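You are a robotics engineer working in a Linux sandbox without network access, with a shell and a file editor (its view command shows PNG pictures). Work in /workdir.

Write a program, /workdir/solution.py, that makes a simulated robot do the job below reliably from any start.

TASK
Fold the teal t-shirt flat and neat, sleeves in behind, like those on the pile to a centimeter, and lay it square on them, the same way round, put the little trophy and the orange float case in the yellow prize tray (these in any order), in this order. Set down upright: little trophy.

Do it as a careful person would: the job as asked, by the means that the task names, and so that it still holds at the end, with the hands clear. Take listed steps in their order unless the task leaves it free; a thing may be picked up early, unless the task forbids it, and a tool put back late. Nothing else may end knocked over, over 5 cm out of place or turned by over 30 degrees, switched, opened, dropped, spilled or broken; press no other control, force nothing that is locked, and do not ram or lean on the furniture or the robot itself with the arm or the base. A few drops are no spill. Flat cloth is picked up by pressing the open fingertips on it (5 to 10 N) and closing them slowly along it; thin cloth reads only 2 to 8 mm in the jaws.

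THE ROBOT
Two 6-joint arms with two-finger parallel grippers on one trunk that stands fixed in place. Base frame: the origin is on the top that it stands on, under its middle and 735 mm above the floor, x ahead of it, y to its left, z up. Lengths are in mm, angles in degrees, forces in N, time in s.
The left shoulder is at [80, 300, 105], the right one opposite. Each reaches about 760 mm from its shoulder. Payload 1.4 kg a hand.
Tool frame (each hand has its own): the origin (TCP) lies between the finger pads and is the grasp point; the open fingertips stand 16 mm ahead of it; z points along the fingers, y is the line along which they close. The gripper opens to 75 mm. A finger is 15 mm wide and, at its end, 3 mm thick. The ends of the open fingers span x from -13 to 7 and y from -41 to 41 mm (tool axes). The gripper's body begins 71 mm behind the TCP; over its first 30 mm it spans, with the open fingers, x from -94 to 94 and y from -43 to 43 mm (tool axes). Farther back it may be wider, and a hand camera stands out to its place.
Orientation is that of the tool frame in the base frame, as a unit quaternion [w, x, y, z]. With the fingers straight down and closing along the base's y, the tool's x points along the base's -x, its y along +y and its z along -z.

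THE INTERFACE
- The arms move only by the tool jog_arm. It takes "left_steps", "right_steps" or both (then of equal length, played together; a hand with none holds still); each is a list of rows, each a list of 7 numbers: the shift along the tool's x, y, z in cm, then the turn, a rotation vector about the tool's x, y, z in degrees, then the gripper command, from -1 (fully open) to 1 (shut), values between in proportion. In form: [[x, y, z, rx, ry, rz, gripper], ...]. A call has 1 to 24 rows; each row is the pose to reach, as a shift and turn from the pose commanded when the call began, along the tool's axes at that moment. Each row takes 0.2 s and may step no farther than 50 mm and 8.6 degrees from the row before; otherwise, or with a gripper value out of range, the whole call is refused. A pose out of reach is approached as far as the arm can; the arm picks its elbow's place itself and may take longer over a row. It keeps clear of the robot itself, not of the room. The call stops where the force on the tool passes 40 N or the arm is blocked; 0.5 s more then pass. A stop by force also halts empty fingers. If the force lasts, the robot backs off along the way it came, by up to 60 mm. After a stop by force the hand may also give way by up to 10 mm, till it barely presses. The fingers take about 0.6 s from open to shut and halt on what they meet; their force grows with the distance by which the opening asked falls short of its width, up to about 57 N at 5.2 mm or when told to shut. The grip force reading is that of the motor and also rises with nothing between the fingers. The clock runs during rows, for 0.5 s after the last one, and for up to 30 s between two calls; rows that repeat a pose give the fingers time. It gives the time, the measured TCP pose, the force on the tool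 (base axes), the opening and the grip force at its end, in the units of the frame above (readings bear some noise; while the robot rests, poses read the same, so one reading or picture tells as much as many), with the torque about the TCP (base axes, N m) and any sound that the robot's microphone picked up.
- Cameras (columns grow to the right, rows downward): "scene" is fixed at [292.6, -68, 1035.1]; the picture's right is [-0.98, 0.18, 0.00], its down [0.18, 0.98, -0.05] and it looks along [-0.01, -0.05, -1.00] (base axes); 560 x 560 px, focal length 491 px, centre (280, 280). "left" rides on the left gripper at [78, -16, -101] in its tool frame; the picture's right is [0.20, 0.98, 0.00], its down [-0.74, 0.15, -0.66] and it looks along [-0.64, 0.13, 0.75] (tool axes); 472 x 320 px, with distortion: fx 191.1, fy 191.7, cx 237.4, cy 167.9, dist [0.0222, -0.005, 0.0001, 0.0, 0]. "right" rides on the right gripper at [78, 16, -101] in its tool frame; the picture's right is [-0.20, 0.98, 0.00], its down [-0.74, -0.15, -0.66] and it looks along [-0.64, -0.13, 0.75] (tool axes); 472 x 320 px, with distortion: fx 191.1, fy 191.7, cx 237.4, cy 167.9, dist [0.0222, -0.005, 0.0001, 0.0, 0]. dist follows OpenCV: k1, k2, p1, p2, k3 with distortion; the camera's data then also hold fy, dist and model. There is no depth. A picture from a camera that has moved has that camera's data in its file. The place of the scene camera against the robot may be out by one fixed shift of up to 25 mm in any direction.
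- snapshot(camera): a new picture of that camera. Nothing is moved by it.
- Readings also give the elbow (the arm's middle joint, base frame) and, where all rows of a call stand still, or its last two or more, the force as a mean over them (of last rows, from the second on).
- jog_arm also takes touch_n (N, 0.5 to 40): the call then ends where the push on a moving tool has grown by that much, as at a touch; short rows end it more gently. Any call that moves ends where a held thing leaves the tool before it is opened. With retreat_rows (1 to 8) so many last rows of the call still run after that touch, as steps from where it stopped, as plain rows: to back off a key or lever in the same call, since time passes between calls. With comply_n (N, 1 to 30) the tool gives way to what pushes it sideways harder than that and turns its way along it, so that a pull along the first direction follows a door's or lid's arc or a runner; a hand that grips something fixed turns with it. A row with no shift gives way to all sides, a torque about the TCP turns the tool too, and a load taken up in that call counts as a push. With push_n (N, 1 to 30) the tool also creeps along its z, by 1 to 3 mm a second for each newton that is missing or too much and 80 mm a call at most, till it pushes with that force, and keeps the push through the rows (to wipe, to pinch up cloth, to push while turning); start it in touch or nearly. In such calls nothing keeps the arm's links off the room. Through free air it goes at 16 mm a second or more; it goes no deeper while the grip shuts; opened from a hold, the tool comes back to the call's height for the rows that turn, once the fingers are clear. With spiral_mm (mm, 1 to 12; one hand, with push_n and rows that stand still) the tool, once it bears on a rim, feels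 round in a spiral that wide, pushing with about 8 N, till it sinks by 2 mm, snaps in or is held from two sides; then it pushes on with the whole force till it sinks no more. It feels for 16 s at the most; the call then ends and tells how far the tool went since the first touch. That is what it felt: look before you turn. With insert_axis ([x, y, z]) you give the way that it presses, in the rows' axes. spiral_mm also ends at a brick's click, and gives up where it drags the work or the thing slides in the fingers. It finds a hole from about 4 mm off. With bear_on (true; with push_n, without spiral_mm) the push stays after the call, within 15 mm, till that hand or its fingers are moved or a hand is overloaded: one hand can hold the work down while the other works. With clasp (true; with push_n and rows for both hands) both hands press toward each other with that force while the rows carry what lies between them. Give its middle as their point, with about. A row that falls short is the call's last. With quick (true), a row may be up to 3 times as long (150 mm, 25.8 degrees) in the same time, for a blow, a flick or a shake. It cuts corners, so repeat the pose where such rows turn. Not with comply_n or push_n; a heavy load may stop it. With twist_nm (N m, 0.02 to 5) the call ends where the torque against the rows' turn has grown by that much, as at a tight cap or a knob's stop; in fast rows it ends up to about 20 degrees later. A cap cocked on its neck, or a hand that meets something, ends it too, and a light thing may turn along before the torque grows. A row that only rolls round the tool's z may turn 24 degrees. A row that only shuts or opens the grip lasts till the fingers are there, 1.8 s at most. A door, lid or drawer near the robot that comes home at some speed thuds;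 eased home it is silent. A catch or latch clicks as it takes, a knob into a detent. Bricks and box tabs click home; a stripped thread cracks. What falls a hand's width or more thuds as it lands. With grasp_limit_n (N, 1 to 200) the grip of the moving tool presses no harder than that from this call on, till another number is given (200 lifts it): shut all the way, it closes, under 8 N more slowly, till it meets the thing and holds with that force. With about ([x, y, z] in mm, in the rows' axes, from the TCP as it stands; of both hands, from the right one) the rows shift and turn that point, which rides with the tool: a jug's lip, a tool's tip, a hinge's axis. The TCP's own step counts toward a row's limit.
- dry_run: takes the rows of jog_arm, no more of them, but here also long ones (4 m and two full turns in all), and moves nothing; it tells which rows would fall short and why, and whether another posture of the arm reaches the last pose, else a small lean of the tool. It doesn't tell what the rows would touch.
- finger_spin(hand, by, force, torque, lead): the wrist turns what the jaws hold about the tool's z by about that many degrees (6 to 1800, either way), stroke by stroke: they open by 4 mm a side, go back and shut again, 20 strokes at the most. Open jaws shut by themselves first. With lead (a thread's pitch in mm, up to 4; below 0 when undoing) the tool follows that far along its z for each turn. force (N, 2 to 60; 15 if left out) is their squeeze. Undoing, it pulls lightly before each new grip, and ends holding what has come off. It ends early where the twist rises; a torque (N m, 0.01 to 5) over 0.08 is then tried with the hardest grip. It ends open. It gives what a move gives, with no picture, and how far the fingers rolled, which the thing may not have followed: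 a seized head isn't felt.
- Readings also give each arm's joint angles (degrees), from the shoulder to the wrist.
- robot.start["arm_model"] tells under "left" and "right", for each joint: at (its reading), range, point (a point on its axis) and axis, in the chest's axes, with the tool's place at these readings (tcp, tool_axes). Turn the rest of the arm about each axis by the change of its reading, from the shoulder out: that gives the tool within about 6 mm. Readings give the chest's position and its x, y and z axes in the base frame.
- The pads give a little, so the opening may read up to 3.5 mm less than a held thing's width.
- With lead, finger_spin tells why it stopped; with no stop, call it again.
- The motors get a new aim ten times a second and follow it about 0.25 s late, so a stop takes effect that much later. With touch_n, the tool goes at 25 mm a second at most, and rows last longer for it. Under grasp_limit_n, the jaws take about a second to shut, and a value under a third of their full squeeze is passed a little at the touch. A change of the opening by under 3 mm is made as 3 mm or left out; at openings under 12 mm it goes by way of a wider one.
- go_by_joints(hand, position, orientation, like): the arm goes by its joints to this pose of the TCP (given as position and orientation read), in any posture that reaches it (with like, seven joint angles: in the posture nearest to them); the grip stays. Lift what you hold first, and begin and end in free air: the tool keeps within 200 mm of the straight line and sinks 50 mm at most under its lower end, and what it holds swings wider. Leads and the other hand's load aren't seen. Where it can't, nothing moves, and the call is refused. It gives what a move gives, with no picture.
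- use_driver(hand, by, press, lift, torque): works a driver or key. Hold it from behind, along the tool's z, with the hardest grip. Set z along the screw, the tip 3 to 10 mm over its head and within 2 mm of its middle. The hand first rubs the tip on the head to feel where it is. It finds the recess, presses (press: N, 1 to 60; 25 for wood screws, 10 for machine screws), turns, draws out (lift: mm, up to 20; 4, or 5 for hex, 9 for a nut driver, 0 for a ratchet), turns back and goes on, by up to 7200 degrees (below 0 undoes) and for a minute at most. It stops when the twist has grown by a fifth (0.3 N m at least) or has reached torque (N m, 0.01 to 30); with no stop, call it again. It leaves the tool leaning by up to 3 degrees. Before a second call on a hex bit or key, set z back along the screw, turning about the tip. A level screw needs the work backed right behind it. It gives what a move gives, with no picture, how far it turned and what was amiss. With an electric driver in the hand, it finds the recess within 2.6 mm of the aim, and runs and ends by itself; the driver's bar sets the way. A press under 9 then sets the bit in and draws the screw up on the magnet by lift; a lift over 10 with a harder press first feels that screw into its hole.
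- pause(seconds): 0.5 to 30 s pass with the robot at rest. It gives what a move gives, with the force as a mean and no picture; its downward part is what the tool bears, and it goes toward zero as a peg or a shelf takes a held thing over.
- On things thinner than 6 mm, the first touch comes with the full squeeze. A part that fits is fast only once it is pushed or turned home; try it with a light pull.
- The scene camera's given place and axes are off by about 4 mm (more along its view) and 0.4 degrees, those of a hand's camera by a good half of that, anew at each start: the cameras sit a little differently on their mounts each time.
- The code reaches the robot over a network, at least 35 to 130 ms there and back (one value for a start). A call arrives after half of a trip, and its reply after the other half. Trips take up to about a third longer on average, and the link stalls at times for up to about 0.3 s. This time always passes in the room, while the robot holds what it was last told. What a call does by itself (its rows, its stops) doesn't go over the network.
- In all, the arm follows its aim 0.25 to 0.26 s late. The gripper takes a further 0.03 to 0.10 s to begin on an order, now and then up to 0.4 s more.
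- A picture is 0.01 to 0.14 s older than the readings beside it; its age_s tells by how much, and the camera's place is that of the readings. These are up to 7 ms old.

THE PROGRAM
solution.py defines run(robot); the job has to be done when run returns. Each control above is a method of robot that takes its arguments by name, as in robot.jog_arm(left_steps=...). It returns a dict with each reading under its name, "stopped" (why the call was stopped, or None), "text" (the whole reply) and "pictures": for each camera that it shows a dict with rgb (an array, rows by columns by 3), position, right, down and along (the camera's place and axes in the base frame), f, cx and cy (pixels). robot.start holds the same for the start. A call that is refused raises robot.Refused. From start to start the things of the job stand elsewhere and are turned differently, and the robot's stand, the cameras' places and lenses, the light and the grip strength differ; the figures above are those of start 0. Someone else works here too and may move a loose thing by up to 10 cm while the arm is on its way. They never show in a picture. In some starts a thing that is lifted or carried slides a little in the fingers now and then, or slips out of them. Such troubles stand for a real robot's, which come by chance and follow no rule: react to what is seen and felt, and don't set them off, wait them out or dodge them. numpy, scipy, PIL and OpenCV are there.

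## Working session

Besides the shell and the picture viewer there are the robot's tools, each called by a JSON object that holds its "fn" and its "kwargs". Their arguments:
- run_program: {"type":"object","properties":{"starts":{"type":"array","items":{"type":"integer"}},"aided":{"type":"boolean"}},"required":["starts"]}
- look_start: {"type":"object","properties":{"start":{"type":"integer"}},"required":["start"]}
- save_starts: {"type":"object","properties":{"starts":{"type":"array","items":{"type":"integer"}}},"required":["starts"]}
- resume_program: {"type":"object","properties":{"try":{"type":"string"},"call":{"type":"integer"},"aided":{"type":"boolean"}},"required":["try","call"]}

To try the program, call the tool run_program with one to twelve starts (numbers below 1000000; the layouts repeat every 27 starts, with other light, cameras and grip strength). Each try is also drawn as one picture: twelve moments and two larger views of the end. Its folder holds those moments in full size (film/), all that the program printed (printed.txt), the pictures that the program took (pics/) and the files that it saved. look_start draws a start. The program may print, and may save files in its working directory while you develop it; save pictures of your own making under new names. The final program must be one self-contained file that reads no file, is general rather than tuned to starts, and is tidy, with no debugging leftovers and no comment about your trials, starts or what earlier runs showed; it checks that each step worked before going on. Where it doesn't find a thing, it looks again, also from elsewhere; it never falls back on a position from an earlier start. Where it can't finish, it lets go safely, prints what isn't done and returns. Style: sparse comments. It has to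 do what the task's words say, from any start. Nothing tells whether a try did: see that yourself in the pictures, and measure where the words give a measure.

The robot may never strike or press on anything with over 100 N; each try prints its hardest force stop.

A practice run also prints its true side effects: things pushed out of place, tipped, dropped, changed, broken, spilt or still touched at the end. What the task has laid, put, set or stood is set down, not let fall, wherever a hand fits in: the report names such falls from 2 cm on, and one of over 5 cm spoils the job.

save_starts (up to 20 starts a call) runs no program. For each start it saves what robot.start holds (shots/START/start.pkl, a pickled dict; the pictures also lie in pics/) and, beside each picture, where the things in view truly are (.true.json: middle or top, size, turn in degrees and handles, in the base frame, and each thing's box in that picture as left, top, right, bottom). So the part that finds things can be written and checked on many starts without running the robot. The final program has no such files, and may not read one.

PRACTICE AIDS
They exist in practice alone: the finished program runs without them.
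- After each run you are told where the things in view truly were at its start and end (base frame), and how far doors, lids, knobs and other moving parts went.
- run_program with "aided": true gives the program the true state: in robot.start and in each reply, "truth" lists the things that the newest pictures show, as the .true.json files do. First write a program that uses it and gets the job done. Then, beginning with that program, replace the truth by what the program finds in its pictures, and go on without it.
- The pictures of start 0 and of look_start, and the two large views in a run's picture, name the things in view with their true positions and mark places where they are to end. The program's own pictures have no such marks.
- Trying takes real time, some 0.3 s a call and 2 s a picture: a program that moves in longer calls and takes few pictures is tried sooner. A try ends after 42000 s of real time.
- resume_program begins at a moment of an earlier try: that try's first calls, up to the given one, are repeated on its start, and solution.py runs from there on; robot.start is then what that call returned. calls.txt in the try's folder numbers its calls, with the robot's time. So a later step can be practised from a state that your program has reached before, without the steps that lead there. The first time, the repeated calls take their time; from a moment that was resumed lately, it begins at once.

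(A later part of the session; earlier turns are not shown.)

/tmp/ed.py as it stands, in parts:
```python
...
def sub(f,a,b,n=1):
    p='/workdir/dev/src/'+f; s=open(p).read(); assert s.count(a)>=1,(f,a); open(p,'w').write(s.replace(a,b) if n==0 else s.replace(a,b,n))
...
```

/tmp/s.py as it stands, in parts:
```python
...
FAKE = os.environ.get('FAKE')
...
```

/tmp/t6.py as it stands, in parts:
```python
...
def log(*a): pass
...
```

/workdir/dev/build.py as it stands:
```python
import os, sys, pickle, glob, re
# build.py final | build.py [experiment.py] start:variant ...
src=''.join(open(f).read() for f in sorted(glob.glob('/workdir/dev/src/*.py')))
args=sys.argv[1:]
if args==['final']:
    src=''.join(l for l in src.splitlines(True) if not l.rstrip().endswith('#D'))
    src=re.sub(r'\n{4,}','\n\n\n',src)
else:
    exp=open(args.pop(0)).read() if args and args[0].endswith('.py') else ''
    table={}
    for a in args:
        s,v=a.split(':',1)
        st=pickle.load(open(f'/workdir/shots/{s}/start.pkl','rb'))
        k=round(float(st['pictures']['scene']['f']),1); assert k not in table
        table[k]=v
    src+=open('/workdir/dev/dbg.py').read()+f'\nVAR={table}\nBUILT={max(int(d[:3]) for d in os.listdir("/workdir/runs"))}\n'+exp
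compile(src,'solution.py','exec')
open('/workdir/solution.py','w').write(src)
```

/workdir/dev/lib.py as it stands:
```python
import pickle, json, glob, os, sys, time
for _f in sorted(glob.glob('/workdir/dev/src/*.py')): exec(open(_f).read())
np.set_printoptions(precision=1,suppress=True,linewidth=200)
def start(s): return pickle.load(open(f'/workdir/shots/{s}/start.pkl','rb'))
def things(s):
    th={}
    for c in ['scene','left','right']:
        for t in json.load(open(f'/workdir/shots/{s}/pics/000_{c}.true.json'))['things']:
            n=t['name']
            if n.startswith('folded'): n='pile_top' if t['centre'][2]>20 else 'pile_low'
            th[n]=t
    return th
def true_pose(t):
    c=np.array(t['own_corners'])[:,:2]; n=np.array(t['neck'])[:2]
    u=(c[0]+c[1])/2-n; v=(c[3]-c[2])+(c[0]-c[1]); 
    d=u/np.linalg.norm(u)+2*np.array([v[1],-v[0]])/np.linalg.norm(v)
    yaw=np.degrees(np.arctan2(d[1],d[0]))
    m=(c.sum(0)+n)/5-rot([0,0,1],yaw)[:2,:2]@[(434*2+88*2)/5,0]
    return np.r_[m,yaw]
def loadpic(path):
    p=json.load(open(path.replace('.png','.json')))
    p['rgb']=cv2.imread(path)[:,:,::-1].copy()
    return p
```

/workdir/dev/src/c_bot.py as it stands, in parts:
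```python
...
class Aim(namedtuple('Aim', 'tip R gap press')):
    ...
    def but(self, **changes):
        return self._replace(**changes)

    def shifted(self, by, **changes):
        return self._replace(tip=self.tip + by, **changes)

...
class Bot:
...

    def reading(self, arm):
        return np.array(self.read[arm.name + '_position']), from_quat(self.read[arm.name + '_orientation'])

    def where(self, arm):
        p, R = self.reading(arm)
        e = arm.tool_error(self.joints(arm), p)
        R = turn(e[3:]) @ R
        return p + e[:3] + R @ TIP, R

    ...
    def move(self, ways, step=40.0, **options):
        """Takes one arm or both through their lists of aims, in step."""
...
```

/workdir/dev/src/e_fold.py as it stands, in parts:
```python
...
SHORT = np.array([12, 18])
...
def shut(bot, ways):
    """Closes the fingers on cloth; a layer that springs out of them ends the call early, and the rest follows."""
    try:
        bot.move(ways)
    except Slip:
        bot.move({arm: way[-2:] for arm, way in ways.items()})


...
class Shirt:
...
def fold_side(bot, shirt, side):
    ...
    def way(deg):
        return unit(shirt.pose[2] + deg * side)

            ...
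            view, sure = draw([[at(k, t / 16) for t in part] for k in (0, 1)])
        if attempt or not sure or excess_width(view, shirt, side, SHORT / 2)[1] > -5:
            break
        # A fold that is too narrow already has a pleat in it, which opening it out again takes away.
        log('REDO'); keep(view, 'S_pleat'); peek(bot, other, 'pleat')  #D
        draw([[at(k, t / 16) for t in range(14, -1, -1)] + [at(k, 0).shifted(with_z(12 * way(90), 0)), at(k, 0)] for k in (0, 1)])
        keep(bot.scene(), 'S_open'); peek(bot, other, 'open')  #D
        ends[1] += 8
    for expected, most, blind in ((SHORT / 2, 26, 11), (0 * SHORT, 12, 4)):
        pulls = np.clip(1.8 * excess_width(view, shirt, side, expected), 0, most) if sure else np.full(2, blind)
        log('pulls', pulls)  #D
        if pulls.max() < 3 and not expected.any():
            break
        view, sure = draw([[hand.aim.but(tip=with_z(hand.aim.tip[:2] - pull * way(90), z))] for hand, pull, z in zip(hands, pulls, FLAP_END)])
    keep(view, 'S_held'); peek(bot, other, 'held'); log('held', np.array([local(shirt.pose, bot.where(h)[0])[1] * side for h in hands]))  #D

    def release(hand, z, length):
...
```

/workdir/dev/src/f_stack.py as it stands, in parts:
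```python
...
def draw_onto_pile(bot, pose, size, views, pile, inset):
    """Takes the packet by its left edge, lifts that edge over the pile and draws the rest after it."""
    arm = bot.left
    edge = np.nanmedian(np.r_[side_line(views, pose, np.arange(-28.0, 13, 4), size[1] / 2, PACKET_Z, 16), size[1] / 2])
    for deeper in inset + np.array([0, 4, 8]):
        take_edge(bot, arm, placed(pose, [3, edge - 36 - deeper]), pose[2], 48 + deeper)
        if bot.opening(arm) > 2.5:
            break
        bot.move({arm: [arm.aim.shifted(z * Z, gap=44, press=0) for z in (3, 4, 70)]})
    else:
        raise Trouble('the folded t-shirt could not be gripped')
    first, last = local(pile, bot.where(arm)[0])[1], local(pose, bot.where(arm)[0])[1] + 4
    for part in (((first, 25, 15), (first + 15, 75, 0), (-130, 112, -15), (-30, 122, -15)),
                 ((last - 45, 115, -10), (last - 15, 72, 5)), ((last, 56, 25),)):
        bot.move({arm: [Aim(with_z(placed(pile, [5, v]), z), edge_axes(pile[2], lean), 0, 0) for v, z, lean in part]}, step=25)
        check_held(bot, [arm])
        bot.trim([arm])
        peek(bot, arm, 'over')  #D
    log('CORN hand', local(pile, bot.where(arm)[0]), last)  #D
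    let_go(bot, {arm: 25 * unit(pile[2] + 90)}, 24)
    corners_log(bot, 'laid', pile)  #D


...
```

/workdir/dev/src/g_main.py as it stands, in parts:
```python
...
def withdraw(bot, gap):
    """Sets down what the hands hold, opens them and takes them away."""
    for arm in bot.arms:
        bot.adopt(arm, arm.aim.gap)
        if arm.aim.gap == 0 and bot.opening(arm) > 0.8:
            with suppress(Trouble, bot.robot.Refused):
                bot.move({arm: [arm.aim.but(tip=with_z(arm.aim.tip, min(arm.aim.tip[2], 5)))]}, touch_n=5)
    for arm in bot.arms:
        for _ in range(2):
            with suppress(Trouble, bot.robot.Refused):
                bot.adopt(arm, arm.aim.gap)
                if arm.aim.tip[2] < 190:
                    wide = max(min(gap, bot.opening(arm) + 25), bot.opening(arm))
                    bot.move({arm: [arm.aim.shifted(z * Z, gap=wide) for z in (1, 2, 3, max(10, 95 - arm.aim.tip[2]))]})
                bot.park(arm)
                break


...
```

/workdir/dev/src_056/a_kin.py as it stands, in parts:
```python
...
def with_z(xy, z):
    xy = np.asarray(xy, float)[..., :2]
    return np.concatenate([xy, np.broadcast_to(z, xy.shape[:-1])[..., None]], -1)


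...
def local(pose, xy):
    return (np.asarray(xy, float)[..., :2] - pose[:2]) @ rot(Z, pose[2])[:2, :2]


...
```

```bash
cd /workdir; ls runs/066_start124 runs/066_start124/v | head -70; grep -h "CORN beyond" runs/06[56]_start*/log.txt | cut -c1-100
```

```text
runs/066_start124:
cal.pkl
calls.txt
film
film.png
joints.txt
log.txt
pics
printed.txt
solution.py
v

runs/066_start124/v:
01_l_first.pkl
01_l_first.png
02_l_first.pkl
02_l_first.png
03_l_packet.pkl
03_l_packet.png
04_l_packet.pkl
04_l_packet.png
05_l_packet.pkl
05_l_packet.png
06_r_out.pkl
06_r_out.png
07_r_out.pkl
07_r_out.png
08_r_out.pkl
08_r_out.png
09_r_out.pkl
09_r_out.png
10_l_packet.pkl
10_l_packet.png
11_l_packet.pkl
11_l_packet.png
12_l_packet.pkl
12_l_packet.png
13_S_held.pkl
13_S_held.png
14_r_held.pkl
14_r_held.png
15_l_packet.pkl
15_l_packet.png
16_l_packet.pkl
16_l_packet.png
17_l_packet.pkl
17_l_packet.png
18_S_flap.pkl
18_S_flap.png
19_r_flap.pkl
19_r_flap.png
20_l_packet.pkl
20_l_packet.png
21_l_packet.pkl
21_l_packet.png
22_l_packet.pkl
22_l_packet.png
23_S_held.pkl
23_S_held.png
24_l_held.pkl
24_l_held.png
25_l_packet.pkl
25_l_packet.png
26_l_packet.pkl
26_l_packet.png
27_l_packet.pkl
27_l_packet.png
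28_S_flap.pkl
28_S_flap.png
29_l_flap.pkl
[3537] CORN beyond [-2.9 -1.1 -5.3  1.6]
[2975] CORN beyond [-1.2  4.2  0.5 -4.7]
[3043] CORN beyond [ 3.  -1.4  0.6 -3. ]
[3369] CORN beyond [-1.3  0.   3.5 -5.1]
[3777] CORN beyond [-9.2 -0.4 -5.7 -1.9]
[3611] CORN beyond [-5.   3.  -2.2  5.1]
[3476] CORN beyond [ 5.2 -1.4 -1.8  0.9]
[3352] CORN beyond [-6.2  1.6 -1.8 -0. ]
[3607] CORN beyond [-2.9  3.1 -1.1 -1.9]
[3471] CORN beyond [ 2.2 -2.6 -1.2 -0.6]
[3950] CORN beyond [-15.3   5.4  -1.4  -9.8]
[4532] CORN beyond [-6.8  4.5 -9.5 -1.5]
[4479] CORN beyond [-8.9  1.  -9.4 -0.2]
[4491] CORN beyond [-2.6  0.8  0.5 -1.4]
[4477] CORN beyond [-4.4  2.9 -4.2 -1.1]
[4439] CORN beyond [-3.9  5.7 -1.9  1.8]
[4246] CORN beyond [-9.  -1.2 -5.5  2.3]
[4174] CORN beyond [-7.1 -0.6 -2.2  0.8]
[4361] CORN beyond [-2.4  2.2 -0.1 -1.6]
[4408] CORN beyond [ 2.1  1.5  3.8 -6.7]
[4447] CORN beyond [-2.  -0.7 -2.1  2.1]
```

```bash
cd /workdir; cat >> /tmp/gf.py <<'E'
print('----')
for r in rows:
    if r[5]>=0.9 and r[8]<0.9: print(r)
E
python3 /tmp/gf.py | sed -n '/----/,$p'; echo; grep -l "left the tool" runs/0[4-6]*_start*/log.txt | while read f; do echo "$f: $(grep -m2 ' t=.*left the tool' $f | cut -c1-150)"; done | cut -c1-200 | head -50; ls -d runs/0[4-6]*_start* | wc -l
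```

```text
----
('043_start11/l', 'l', 505.3, 0.0, 3.9, 1.1, 0.8, 6.1, 0.8)
('043_start8/lo', 'l', 501.9, 0.0, 7.1, 1.4, 2.3, 7.0, 0.8)
('066_start637/', 'l', 501.0, 0.0, 6.0, 1.7, 1.9, 5.6, 0.0)

runs/043_start23/log.txt: [727]  t=74.7 r aim=[501.2  68.2  48. ] d=[-3.1  4.8 -7.7] dr=[-0.8  0.7 -0.3] F=[-1.3 -1.9 -1. ] gap=2.1 gf=52.6 stopped in row 5 (left hand): the he
[727]  t=74.7 l aim=[180.5  29.8  95. ] d=[ 1.7 12.7 -1. ] dr=[1.5 0.7 1.2] F=[-0.1 -0.4 -0.2] gap=0.0 gf=41.0 stopped in row 5 (left hand): the held 
runs/045_start0/log.txt: [5135]  t=338.4 r aim=[ 572.5 -217.6   43.6] d=[-3.2 -0.1 -7.6] dr=[-0.1  0.8  0.2] F=[-5.3 -0.2 -0.3] gap=28.5 gf=16.4 stopped in row 3 (right hand):
runs/046_start20/log.txt: [2026]  t=219.7 l aim=[483.3 235.3   0.2] d=[-1.6  4.9  6.5] dr=[-0.1  0.6  0.8] F=[1.9 0.6 1.6] gap=13.2 gf=0.0 stopped in row 9 (left hand): the hel
runs/051_start11/log.txt: [4173]  t=254.6 r aim=[ 405.7 -268.1   40.5] d=[-0.9 -0.4 -4.3] dr=[-0.   0.6 -0.2] F=[ 0.8  0.3 -0.4] gap=28.4 gf=15.7 stopped in row 3 (right hand):
[4304]  t=289.1 r aim=[ 366.1 -350.6   40.6] d=[-2.7  1.8 -2.6] dr=[ 0.1  0.4 -0.2] F=[ 0.2 -0.6  0.6] gap=28.4 gf=16.4 stopped in row 14 (right hand)
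runs/055_start66/log.txt: [3903]  t=259.2 r aim=[ 397.7 -426.9   48.5] d=[29.1 25.2 -2.3] dr=[ -0.    0.5 -13.6] F=[ 0.5  0.5 -0.1] gap=27.9 gf=16.6 stopped in row 11 (right ha
runs/055_start71/log.txt: 
runs/055_start74/log.txt: [4152]  t=269.6 r aim=[ 463.  -250.2   47.6] d=[-0.2 -1.2 -4. ] dr=[-0.2  0.6 -0.3] F=[ 6.6  0.  -0.2] gap=28.1 gf=15.6 stopped in row 4 (right hand):
runs/063_start267/log.txt: [4024]  t=288.1 r aim=[ 465.4 -257.3   48. ] d=[-0.   0.  -5.8] dr=[0.2 0.3 0. ] F=[13.4  2.1  2.9] gap=29.0 gf=17.1 stopped in row 4 (right hand): th
141
```

```bash
cd /workdir; cp -r dev/src dev/src_066; cat /tmp/ed.py; cat > /tmp/e1.py <<'E'
import sys; sys.path.insert(0,'/tmp')
from ed import *
sub('e_fold.py', '''    """Closes the fingers on cloth; a layer that springs out of them ends the call early, and the rest follows."""
    try:
        bot.move(ways)
    except Slip:
        bot.move({arm: way[-2:] for arm, way in ways.items()})
''', '''    """Closes the fingers on cloth till they squeeze; a layer that springs out of them ends a call early."""
    for _ in range(3):
        with suppress(Slip):
            bot.move(ways)
            log('squeeze', [bot.squeeze(arm) for arm in ways])  #D
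            if FAKE: return  #D
            if all(bot.squeeze(arm) > 20 for arm in ways):
                return
        ways = {arm: way[-2:] for arm, way in ways.items()}
''')
sub('c_bot.py', '''    def reading(self, arm):
''', '''    def squeeze(self, arm):
        return self.read[arm.name + '_gripper_force']

    def reading(self, arm):
''')
sub('e_fold.py', "((SHORT / 2, 26, 11), (0 * SHORT, 12, 4))", "((SHORT / 2, 26, 9), (0 * SHORT, 12, 2))")
sub('f_stack.py', "local(pose, bot.where(arm)[0])[1] + 4", "local(pose, bot.where(arm)[0])[1] + 6")
sub('g_main.py', '''                bot.move({arm: [arm.aim.but(tip=with_z(arm.aim.tip, min(arm.aim.tip[2], 5)))]}, touch_n=5)
''', '''                while arm.aim.tip[2] > 9 and bot.where(arm)[0][2] < arm.aim.tip[2] + 9:
                    bot.move({arm: [arm.aim.shifted(-6 * Z)]})
''')
E
python3 /tmp/e1.py; grep -n "gripper_force\|finger_gap" dev/fake.py; grep -n "def shut" -A14 dev/src/e_fold.py | head -30
```

```text
import re
def sub(f,a,b,n=1):
    p='/workdir/dev/src/'+f; s=open(p).read(); assert s.count(a)>=1,(f,a); open(p,'w').write(s.replace(a,b) if n==0 else s.replace(a,b,n))
def between(f,a,b,new):
    p='/workdir/dev/src/'+f; s=open(p).read(); i=s.index(a); j=s.index(b,i) if b else len(s); open(p,'w').write(s[:i]+new+s[j:])
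17:        if g is not None: s.r[h+'_finger_gap']=max(3.5,37.5*(1-g))
55:def shut(bot, ways):
56-    """Closes the fingers on cloth till they squeeze; a layer that springs out of them ends a call early."""
57-    for _ in range(3):
58-        with suppress(Slip):
59-            bot.move(ways)
60-            log('squeeze', [bot.squeeze(arm) for arm in ways])  #D
61-            if FAKE: return  #D
62-            if all(bot.squeeze(arm) > 20 for arm in ways):
63-                return
64-        ways = {arm: way[-2:] for arm, way in ways.items()}
65-
66-
67:def shut_along(bot, shifts, press):
68-    k = int(max(arm.aim.gap for arm in shifts) / 7)
69-    shut(bot, {arm: [arm.aim.shifted(with_z(shift, 0) * i / k, gap=arm.aim.gap * (1 - i / k), press=press) for i in [*range(k + 1), k]]
70-               for arm, shift in shifts.items()})
71-
72-
73-def pinch(bot, pinches, z=0.0, least=0.9):
74-    """Pinches up the cloth with each hand, and tells where its two fingertips came down."""
75-    touched, left = {}, pinches
76-    for attempt in range(4):
77-        touch_down(bot, {arm: Aim(with_z(p.xy + 5 * attempt * p.deeper, z), p.R, p.gap, 0) for arm, p in left.items()})
78-        for arm, p in left.items():
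79-            tip, R = bot.where(arm)
80-            touched[arm] = tip[:2] + np.outer([1, -1], R[:2, 1]) * p.gap / 2
81-        shut_along(bot, {arm: p.shift for arm, p in left.items()}, 6 + attempt)
```

```bash
cd /workdir; python3 dev/build.py && timeout 500 python3 dev/fake.py 5 16 2>&1 | tail -5; python3 dev/build.py final; grep -n -E "\b(log|keep|peek|show|state|FAKE|truth|corners_log|save_cal)\b" solution.py; awk 'length>150' solution.py | wc -l; wc -l solution.py; sed -n 1,440p solution.py
```

```text
5 calls 231 t 307
FAKE near 51 (109, 'l4', 'fore') [ 176. -131.   91.] [491. -34.  88.]
FAKE near 84 (106, 'fore', 'l4') [491.  42.  87.] [175. 137.  96.]
Not done, the t-shirt: it was not seen to lie square on the pile
16 calls 236 t 313
170:        """A nearly straight elbow follows badly, so it has to keep some bend."""
295:    log_top = np.log(top + 10)
785:        # Any dark patch looks like the trophy's base, so its cup has to show as well.
1552:    """The tray's new pose if the pictures clearly show that it has been moved, else None."""
1
1641 solution.py
import copy
from collections import namedtuple
from contextlib import suppress

import cv2
import numpy as np
from scipy.ndimage import map_coordinates
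from scipy.optimize import least_squares
from scipy.spatial.transform import Rotation
from scipy.stats import theilslopes

X, Y, Z = np.eye(3)
FINGERS_DOWN = np.diag([-1.0, 1.0, -1.0])
TIP = np.array([0.0, 0.0, 16.0])
# Hulls in the tool frame: a shut finger, the gripper's body and its camera.
FINGER = np.array([(x, y, z) for xs, ys, z in (((-9, 9), (-3, 6), 19), ((-34, 16), (-2, 26), -50)) for x in xs for y in ys], float)
HAND = [np.array([(x, y, z) for x in xs for y in ys for z in zs], float)
        for xs, ys, zs in (((-48, 48), (-58, 58), (-175, -50)), ((40, 102), (-36, 36), (-135, -75)))]


class Trouble(Exception):
    """A step that could not be done."""


class Slip(Trouble):
    """What a hand held has left it."""


def rot(axis, deg):
    x, y, z = axis
    K = np.array([[0, -z, y], [z, 0, -x], [-y, x, 0]])
    a = np.radians(deg)
    return np.eye(3) + np.sin(a) * K + (1 - np.cos(a)) * K @ K


def turn(vector):
    angle = np.linalg.norm(vector)
    return rot(vector / angle, angle) if angle > 1e-9 else np.eye(3)


def turn_vector(R):
    return np.degrees(Rotation.from_matrix(R).as_rotvec())


def tool_axes(heading, tilt=0.0, roll=0.0):
    """Fingers down, rolled about the vertical, then leaning by `tilt` toward `heading`."""
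    return rot(Z, heading) @ rot(Y, -tilt) @ rot(Z, roll) @ FINGERS_DOWN


def from_quat(q):
    return Rotation.from_quat([q[1], q[2], q[3], q[0]]).as_matrix()


def to_quat(R):
    x, y, z, w = Rotation.from_matrix(R).as_quat()
    return [float(w), float(x), float(y), float(z)]


def bearing(v):
    return float(np.degrees(np.arctan2(v[1], v[0])))


def wrapped(deg, period=360.0):
    return (deg + period / 2) % period - period / 2


def with_z(xy, z):
    xy = np.asarray(xy, float)[..., :2]
    return np.concatenate([xy, np.broadcast_to(z, xy.shape[:-1])[..., None]], -1)


def placed(pose, uv):
    """Points of a flat thing's own frame in the base frame; pose is (x, y, yaw)."""
    return np.asarray(uv, float) @ rot(Z, pose[2])[:2, :2].T + pose[:2]


def local(pose, xy):
    return (np.asarray(xy, float)[..., :2] - pose[:2]) @ rot(Z, pose[2])[:2, :2]


class Arm:
    """One arm's kinematics, and how far its true hand and camera lie from their readings."""

    JOINTS = [0, 1, 3, 4, 5, 6]
    STIFFNESS = np.array([80, 80, 80, 20, 15, 15])
    MASSES = [1.47, 0.98, 0.47, 0.4, 0.7]
    # Spread of the errors: joint offsets, sag per N m, the arm's stand, the camera's mount.
    SPREAD = np.r_[1, 1, 1.2, 3, 3, 3, 0.01, 0.08, 0.1, 0.25, 0.25, 0.3, [2.5] * 3, [0.35] * 3, [2.0] * 3, [0.25] * 3]
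    USUAL = np.r_[[0] * 7, 0.03, 0.03, 0.4, 0.5, [0] * 13]

    def __init__(self, start, name):
        model, chest = start['arm_model'][name], np.array(start['chest position'])
        self.name = name
        self.side = 1 if name == 'left' else -1
        self.at = np.array(model['at'])[self.JOINTS]
        self.range = np.array(model['range'])[self.JOINTS]
        self.points = np.array(model['point'])[self.JOINTS] + chest
        axes = np.array(model['axis'])[self.JOINTS]
        self.axes = axes / np.linalg.norm(axes, axis=1)[:, None]
        self.tcp = np.array(model['tcp']) + chest
        self.R = Rotation.from_matrix(np.array(model['tool_axes']).T).as_matrix()
        self.base = self.points[0, :2]
        self.errors = self.USUAL.copy()

    def distance(self, point):
        return np.linalg.norm(point[:2] - self.base)

    def forward(self, q):
        R, t = np.eye(3), np.zeros(3)
        points, axes = [], []
        for p, a, d in zip(self.points, self.axes, q - self.at):
            points.append(R @ p + t)
            axes.append(R @ a)
            Q = rot(a, d)
            t = R @ (p - Q @ p) + t
            R = R @ Q
        return R @ self.tcp + t, R @ self.R, np.array(points), np.array(axes)

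    def inverse(self, p, R, q=None, margin=0.0):
        """Joint angles for a TCP pose, and whether they reach it."""
        if q is None:
            heading = bearing(p[:2] - self.base)
            roll = wrapped(bearing(R[:2, 1]) - 90 - heading)
            q = np.array([heading * self.axes[0, 2], 45, 75, 50, 90, np.clip(roll * self.side, -110, 110)])
        for _ in range(50):
            pc, Rc, points, axes = self.forward(q)
            miss = np.r_[p - pc, 3.5 * turn_vector(R @ Rc.T)]
            if np.linalg.norm(miss) < 0.1:
                return q, True
            J = np.vstack([np.radians(np.cross(axes, pc - points).T), 3.5 * axes.T])
            step = J.T @ np.linalg.solve(J @ J.T + 0.02 * np.eye(6), miss)
            step *= min(1, 20 / np.abs(step).max())
            moved = np.clip(q + step, self.range[:, 0] + margin, self.range[:, 1] - margin)
            if np.abs(moved - q).max() < 0.003:
                break
            q = moved
        return q, False

    def error_basis(self, q, point):
        """How each error shifts (mm) and turns (degrees) a point that rides on the tool."""
        tcp, R, points, axes = self.forward(q)
        centres = np.array([(points[1] + points[2]) / 2, (points[2] + points[3]) / 2, points[4], points[5],
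                            tcp - R @ [35, 0, 95]])
        weights = np.outer(self.MASSES, [0, 0, -9.81e-3])
        torque = np.array([np.cross(centres[k:] - points[j], weights[k:]).sum(0) @ axes[j]
                           for j, k in enumerate([0, 0, 1, 2, 3, 4])])
        J = np.vstack([np.radians(np.cross(axes, point - points).T), axes.T])
        stand = np.eye(6)
        stand[:3, 3:] = np.radians(np.cross(np.eye(3), point - points[0]).T)
        return np.hstack([J, J * torque, stand, np.kron(np.eye(2), R)])

    def tool_error(self, q, tcp):
        return self.error_basis(q, tcp)[:, :18] @ self.errors[:18]

    def command_for(self, tip, R, q=None, margin=2.0, press=0.0):
        """The pose to ask for, and its joint angles, so that the fingertips truly get to (tip, R) and press down there."""
        true = tip - R @ TIP
        q, _ = self.inverse(true, R, q)
        e = self.tool_error(q, true)
        p, Rc = true - e[:3], turn(-e[3:]) @ R
        q, reached = self.inverse(p, Rc, q, margin)
        if reached and press:
            _, _, points, axes = self.forward(q)
            q = q - np.degrees(press * np.cross(axes, tip - points)[:, 2] / 1000 / self.STIFFNESS)
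            q = np.clip(q, self.range[:, 0] + 0.5, self.range[:, 1] - 0.5)
            p, Rc, _, _ = self.forward(q)
        return (p, Rc, q) if reached else None

    def reaches(self, tip, R, margin=4.0, bend=52.0):
        """A nearly straight elbow follows badly, so it has to keep some bend."""
        asked = self.command_for(np.asarray(tip, float), R, margin=margin)
        return asked is not None and asked[2][2] >= bend

    def cramped(self, tip, R):
        """Whether the hand or its camera would come too near the arm's own foot."""
        return self.distance(tip + R @ [100, -16 * self.side, -117]) < 74 or self.distance(tip - 120 * R[:, 2]) < 115


# Half of the open shirt's outline: (along from the neck, across from the middle).
HALF = np.array([(0, 0), (-1.5, 21), (-6.5, 40), (-16.5, 53.7), (-5.3, 65), (25, 140.6), (54, 198.5),
                 (87.3, 252.3), (97.5, 260.2), (187.3, 204.3), (169.5, 166.8), (436, 166.5)])
OUTLINE = np.vstack([HALF, HALF[:0:-1] * [1, -1]])
PLATE_HOLES = np.array([(40, 210), (80, 210), (40, 250), (80, 250)], float)
CLOTH_Z = 2.0


class View:
    """A picture with its camera."""

    def __init__(self, pic):
        self.rgb = pic['rgb']
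        self.pos = np.array(pic['position'], float)
        self.R = Rotation.from_matrix(np.array([pic['right'], pic['down'], pic['along']]).T).as_matrix()
        self.f = np.array([pic['f'], pic.get('fy', pic['f'])])
        self.c = np.array([pic['cx'], pic['cy']]) - 0.5
        self.k = pic['dist'][:2] if 'dist' in pic else (0.0, 0.0)
        f = self.rgb.astype(np.float32)
        self.light = f.max(-1)
        teal = (np.minimum(f[..., 1], 1.1 * f[..., 2]) - f[..., 0]) / (self.light + 12)
        # What is about grey shows the camera's colour cast.
        self.teal = teal - np.float32(np.median(np.append(teal[(self.light > 90) & (np.abs(teal) < 0.17)], 0)))
        self.free = np.ones(self.light.shape, np.float32)

    def moved(self, d):
        view = copy.copy(self)
        view.pos = self.pos + d[:3]
        view.R = turn(d[3:]) @ self.R
        return view

    def project(self, points):
        Q = (np.asarray(points, float) - self.pos) @ self.R
        xy = Q[..., :2] / np.maximum(Q[..., 2:], 1e-3)
        r2 = np.minimum((xy ** 2).sum(-1, keepdims=True), 4)
        return self.c + self.f * xy * (1 + self.k[0] * r2 + self.k[1] * r2 ** 2)

    def rays(self, uv):
        xy = xd = (np.asarray(uv, float) - self.c) / self.f
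        for _ in range(4):
            r2 = (xy ** 2).sum(-1, keepdims=True)
            xy = xd / (1 + self.k[0] * r2 + self.k[1] * r2 ** 2)
        return np.concatenate([xy, np.ones_like(xy[..., :1])], -1) @ self.R.T

    def ground(self, uv, z):
        d = self.rays(uv)
        return self.pos + d * ((z - self.pos[2]) / np.minimum(d[..., 2], -1e-3))[..., None]

    def sees(self, uv):
        h, w = self.light.shape
        inside = (uv[..., 0] > 2) & (uv[..., 0] < w - 3) & (uv[..., 1] > 2) & (uv[..., 1] < h - 3)
        return inside & (self.sample(self.free, uv) > 0.5)

    def hull(self, corners):
        return cv2.fillConvexPoly(np.zeros_like(self.free), cv2.convexHull(np.round(self.project(corners)).astype(np.int32)), 1)

    def hide(self, corners):
        self.free *= 1 - self.hull(corners)

    def keep_only(self, corners):
        self.free *= self.hull(corners)

    def sample(self, img, uv):
        return map_coordinates(img, [uv[..., 1], uv[..., 0]], order=1, mode='nearest')

    def top_view(self, img, xs, ys, z, pose=np.zeros(3)):
        grid = np.stack(np.meshgrid(xs, ys, indexing='ij'), -1)
        uv = self.project(with_z(placed(pose, grid), z)).astype(np.float32)
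        return cv2.remap(img, uv[..., 0], uv[..., 1], cv2.INTER_LINEAR), self.sees(uv)


def edge_points(poly, step, skip=3.0):
    """Points along a polygon, and their outward normals."""
    following = np.roll(poly, -1, 0)
    way = np.sign(np.sum(poly[:, 0] * following[:, 1] - poly[:, 1] * following[:, 0]))
    points, normals = [], []
    for a, b in zip(poly, following):
        length = np.linalg.norm(b - a)
        if length > 2 * skip + 1:
            d = (b - a) / length
            for s in np.linspace(skip, length - skip, max(2, int(length / step))):
                points.append(a + s * d)
                normals.append(way * np.array([d[1], -d[0]]))
    return np.array(points), np.array(normals)


def outline_at(pose, poly, step):
    points, normals = edge_points(poly, step)
    return placed(pose, points), placed(np.r_[0, 0, pose[2]], normals)


def find_edges(view, points, normals, z, reach):
    """Pixels where cloth gives way to bare table, searched along the normals."""
    s = np.linspace(-reach, reach, int(4 * reach) + 1)
    uv = view.project(with_z(points[:, None] + s[:, None] * normals[:, None], np.reshape(z, (-1, 1))))
    teal, light = view.sample(view.teal, uv), view.sample(view.light, uv)
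    ok = view.sees(uv).all(1)
    found = np.zeros((len(points), 2))
    for i in np.flatnonzero(ok):
        t = teal[i]
        lo, hi = np.percentile(t, [10, 90])
        level = (hi + lo) / 2
        steps = np.flatnonzero((t[:-1] >= level) & (t[1:] < level))
        ok[i] = hi > 0.18 and hi - lo > 0.17 and len(steps) > 0
        if ok[i]:
            k = steps[np.argmin(np.abs(s[steps]))]
            ok[i] = np.median(light[i, k + 1:]) > 0.62 * np.median(light[i, :k + 1])
            found[i] = uv[i, k] + (uv[i, k + 1] - uv[i, k]) * (t[k] - level) / (t[k] - t[k + 1])
    return found, ok


def find_holes(view):
    """The bolt holes of the arms' base plates: their true places and their pixels."""
    ring = cv2.circle(np.zeros((15, 15), np.uint8), (7, 7), 7, 1, 1)
    xs, ys = np.arange(-10, 131.0), np.arange(-300, 301.0)
    top, free = view.top_view(view.rgb.mean(-1).astype(np.float32), xs, ys, 0)
    log_top = np.log(top + 10)
    spot = cv2.GaussianBlur(log_top, (0, 0), 1.5) - cv2.dilate(cv2.GaussianBlur(log_top, (0, 0), 1.0), ring)
    spot[cv2.erode(top, np.ones((13, 13))) == 0] = 0
    vote = cv2.dilate(np.where(spot > 0.08, np.minimum(spot, 0.2), -0.1 * free), np.ones((5, 5)))
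    holes = np.vstack([PLATE_HOLES, PLATE_HOLES * [1, -1]])
    cells = (holes - [xs[0], ys[0]]).astype(int)
    score = sum(vote[i - 36:i + 37, j - 36:j + 37] for i, j in cells) - 0.003 * np.hypot(*np.mgrid[-36:37, -36:37])
    true, seen = [], []
    for hole, (i, j) in zip(holes, cells + np.unravel_index(np.argmax(score), score.shape) - 36):
        if score.max() > 0.25 and vote[i, j] > 0.08:
            i, j = np.add([i - 3, j - 3], np.unravel_index(np.argmax(spot[i - 3:i + 4, j - 3:j + 4]), (7, 7)))
            patch = log_top[i - 5:i + 6, j - 5:j + 6]
            w = np.maximum(patch - (np.median(patch) + patch.max()) / 2, 0)
            true.append(hole)
            seen.append(view.project(np.array([w.sum(1) @ xs[i - 5:i + 6], w.sum(0) @ ys[j - 5:j + 6], 0]) / w.sum()))
    return np.reshape(true, (-1, 2)), np.reshape(seen, (-1, 2))


def match_outline(views, poly, z, yaws, xs, ys):
    """The pose, to a few millimetres, at which a teal outline fits the pictures best."""
    res = xs[1] - xs[0]
    vote = np.zeros((len(xs), len(ys)), np.float32)
    for view in views:
        teal, seen = view.top_view(view.teal, xs, ys, z)
        light, _ = view.top_view(view.light, xs, ys, z)
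        vote += np.where(teal > 0.19, 1.0, np.where(light > 70, -1.0, 0.0)) * seen
    half = int(np.linalg.norm(poly, axis=1).max() / res) + 5
    vote = np.pad(vote, half)
    best = -np.inf, None
    for yaw in yaws:
        corners = placed(np.array([0, 0, yaw]), poly) / res + half
        mask = cv2.fillPoly(np.zeros((2 * half + 1,) * 2, np.uint8), [np.round(corners[:, ::-1]).astype(np.int32)], 1)
        rim = cv2.dilate(mask, np.ones((7, 7))) - mask
        score = cv2.matchTemplate(vote, mask.astype(np.float32) - rim, cv2.TM_CCORR) / mask.sum()
        i, j = np.unravel_index(np.argmax(score), score.shape)
        if score[i, j] > best[0]:
            best = score[i, j], np.array([xs[i], ys[j], yaw])
    return best


def calibrate_scene(view):
    """The scene camera's error and the open shirt's pose, from the plates' holes and the shirt's outline."""
    holes, hole_px = find_holes(view)
    score, pose = match_outline([view], OUTLINE, CLOTH_Z, range(-40, 41, 2), np.arange(0, 800, 4.0), np.arange(-520, 480, 4.0))
    if score < 0.5:
        raise Trouble('the open t-shirt was not found')
    x = np.r_[np.zeros(6), pose]
    for reach in (14, 7, 6):
        found, ok = find_edges(view.moved(x[:6]), *outline_at(x[6:], OUTLINE, 8), CLOTH_Z, reach)

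        def misfit(x):
            moved = view.moved(x[:6])
            points, normals = outline_at(x[6:], OUTLINE, 8)
            edge = ((moved.ground(found[ok], CLOTH_Z)[:, :2] - points[ok]) * normals[ok]).sum(1)
            return np.r_[edge / 1.5, (moved.ground(hole_px, 0)[:, :2] - holes).ravel() / 0.5, x[:3] / 14, x[3:6] / 0.35]

        x = least_squares(misfit, x, loss='soft_l1').x
    return x[:6], x[6:]


def edge_misfit(view, found, points, normals, z):
    """Pixels between found edge points and the edge as it should appear."""
    a = view.project(with_z(points, z))
    along = view.project(with_z(points + normals[:, ::-1] * [1, -1], z)) - a
    along /= np.linalg.norm(along, axis=1)[:, None] + 1e-9
    return (found - a)[:, 0] * along[:, 1] - (found - a)[:, 1] * along[:, 0]


def calibrate_arm(arm, shots, shirt):
    """Fits the arm's errors to its camera's pictures (view, joint angles) of the open shirt."""
    points, normals = outline_at(shirt, OUTLINE, 7)
    # Each picture may also be off by itself, as the joints stick and slip.
    own = np.r_[[0.8] * 3, [0.15] * 3]
    spread = np.r_[arm.SPREAD, np.tile(own, len(shots))]
    bases = [np.hstack([arm.error_basis(q, view.pos), np.kron(np.eye(len(shots))[i], np.eye(6))])
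             for i, (view, q) in enumerate(shots)]
    usual = np.r_[arm.USUAL, np.zeros(6 * len(shots))]
    x = usual.copy()
    for reach in (32, 32, 24, 16, 10, 6, 5):
        edges = [find_edges(view.moved(A @ x), points, normals, CLOTH_Z, reach) for (view, _), A in zip(shots, bases)]
        for _ in range(4):
            H, g, fitting = np.diag(spread ** -2.0), (usual - x) / spread ** 2, 0
            for (view, _), A, (found, ok) in zip(shots, bases, edges):
                miss = np.array([edge_misfit(view.moved(A @ x + d), found[ok], points[ok], normals[ok], CLOTH_Z)
                                 for d in np.vstack([np.zeros(6), 0.01 * np.eye(6)])])
                J = (miss[1:] - miss[0]).T / 0.01 @ A
                weight = 1.5 / (1 + (miss[0] * 6 / reach) ** 2)
                H += J.T @ (weight[:, None] * J)
                g -= J.T @ (weight * miss[0])
                fitting += np.sum(np.abs(miss[0]) < 1)
            x += np.linalg.solve(H, g)
    arm.errors = x[:len(arm.SPREAD)]
    return fitting


def edge_offsets(views, points, normals, z, reach):
    """How far the cloth's edge lies outside each point; NaN where it isn't seen.

    A thick edge has two heights: its outline is the lower one from outside and the upper one from above the cloth."""
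    total, weight = np.zeros((2, len(points)))
    low, high = (z, z) if np.isscalar(z) else z
    for view in views:
        slant = ((view.pos[:2] - points) * normals).sum(1) / view.pos[2]
        height = np.where(slant > 0, low, high)
        found, ok = find_edges(view, points, normals, height, reach)
        trust = ok / (1 + (view.pos[2] / view.f[0]) ** 2 + (slant * (3 + 0.3 * (high - low))) ** 2)
        total += trust * np.where(ok, ((view.ground(found, height)[:, :2] - points) * normals).sum(1), 0)
        weight += trust
    return total / np.where(weight > 0, weight, np.nan)


def fit_pose(views, pose, points, normals, z, reaches=(20, 12, 6, 5)):
    """The pose at which edge points of a thing's own frame fit the pictures, and which of them do."""
    pose = np.array(pose, float)
    J = np.c_[normals, np.radians(points[:, 0] * normals[:, 1] - points[:, 1] * normals[:, 0])]
    for reach in reaches:
        at, out = placed(pose, points), placed(np.r_[0, 0, pose[2]], normals)
        off = edge_offsets(views, at, out, z, reach)
        seen = np.isfinite(off)
        d = least_squares(lambda d: np.r_[J[seen] @ d - off[seen], 0.02 * d], np.zeros(3), loss='soft_l1').x
        pose = np.r_[placed(pose, d[:2]), pose[2] + d[2]]
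    return pose, np.abs(np.nan_to_num(off, nan=99) - J @ d) < 2.5


def side_line(views, pose, us, v, z, reach=24):
    """The v of a lengthwise edge at each u, near the given v."""
    points = placed(pose, np.c_[us, np.full(len(us), v)])
    normals = np.tile(placed(np.r_[0, 0, pose[2]], [0, np.sign(v)]), (len(us), 1))
    return v + np.sign(v) * edge_offsets(views, points, normals, z, reach)


def end_line(views, pose, u, vs, way, z, reach=24):
    """The u of a crosswise edge at each v, near the given u; `way` is the side of the bare table."""
    points = placed(pose, np.c_[np.full(len(vs), u), vs])
    normals = np.tile(placed(np.r_[0, 0, pose[2]], [way, 0]), (len(vs), 1))
    return u + way * edge_offsets(views, points, normals, z, reach)


TABLE_MIDDLE = np.array([300.0, 0, 0])
PARKED, STRETCHED = np.array([185.0, 485, 205]), np.array([345.0, 870, 135])


class Aim(namedtuple('Aim', 'tip R gap press')):
    """Where the fingertips are to be, the tool's axes, the opening and the downward push."""

    def but(self, **changes):
```

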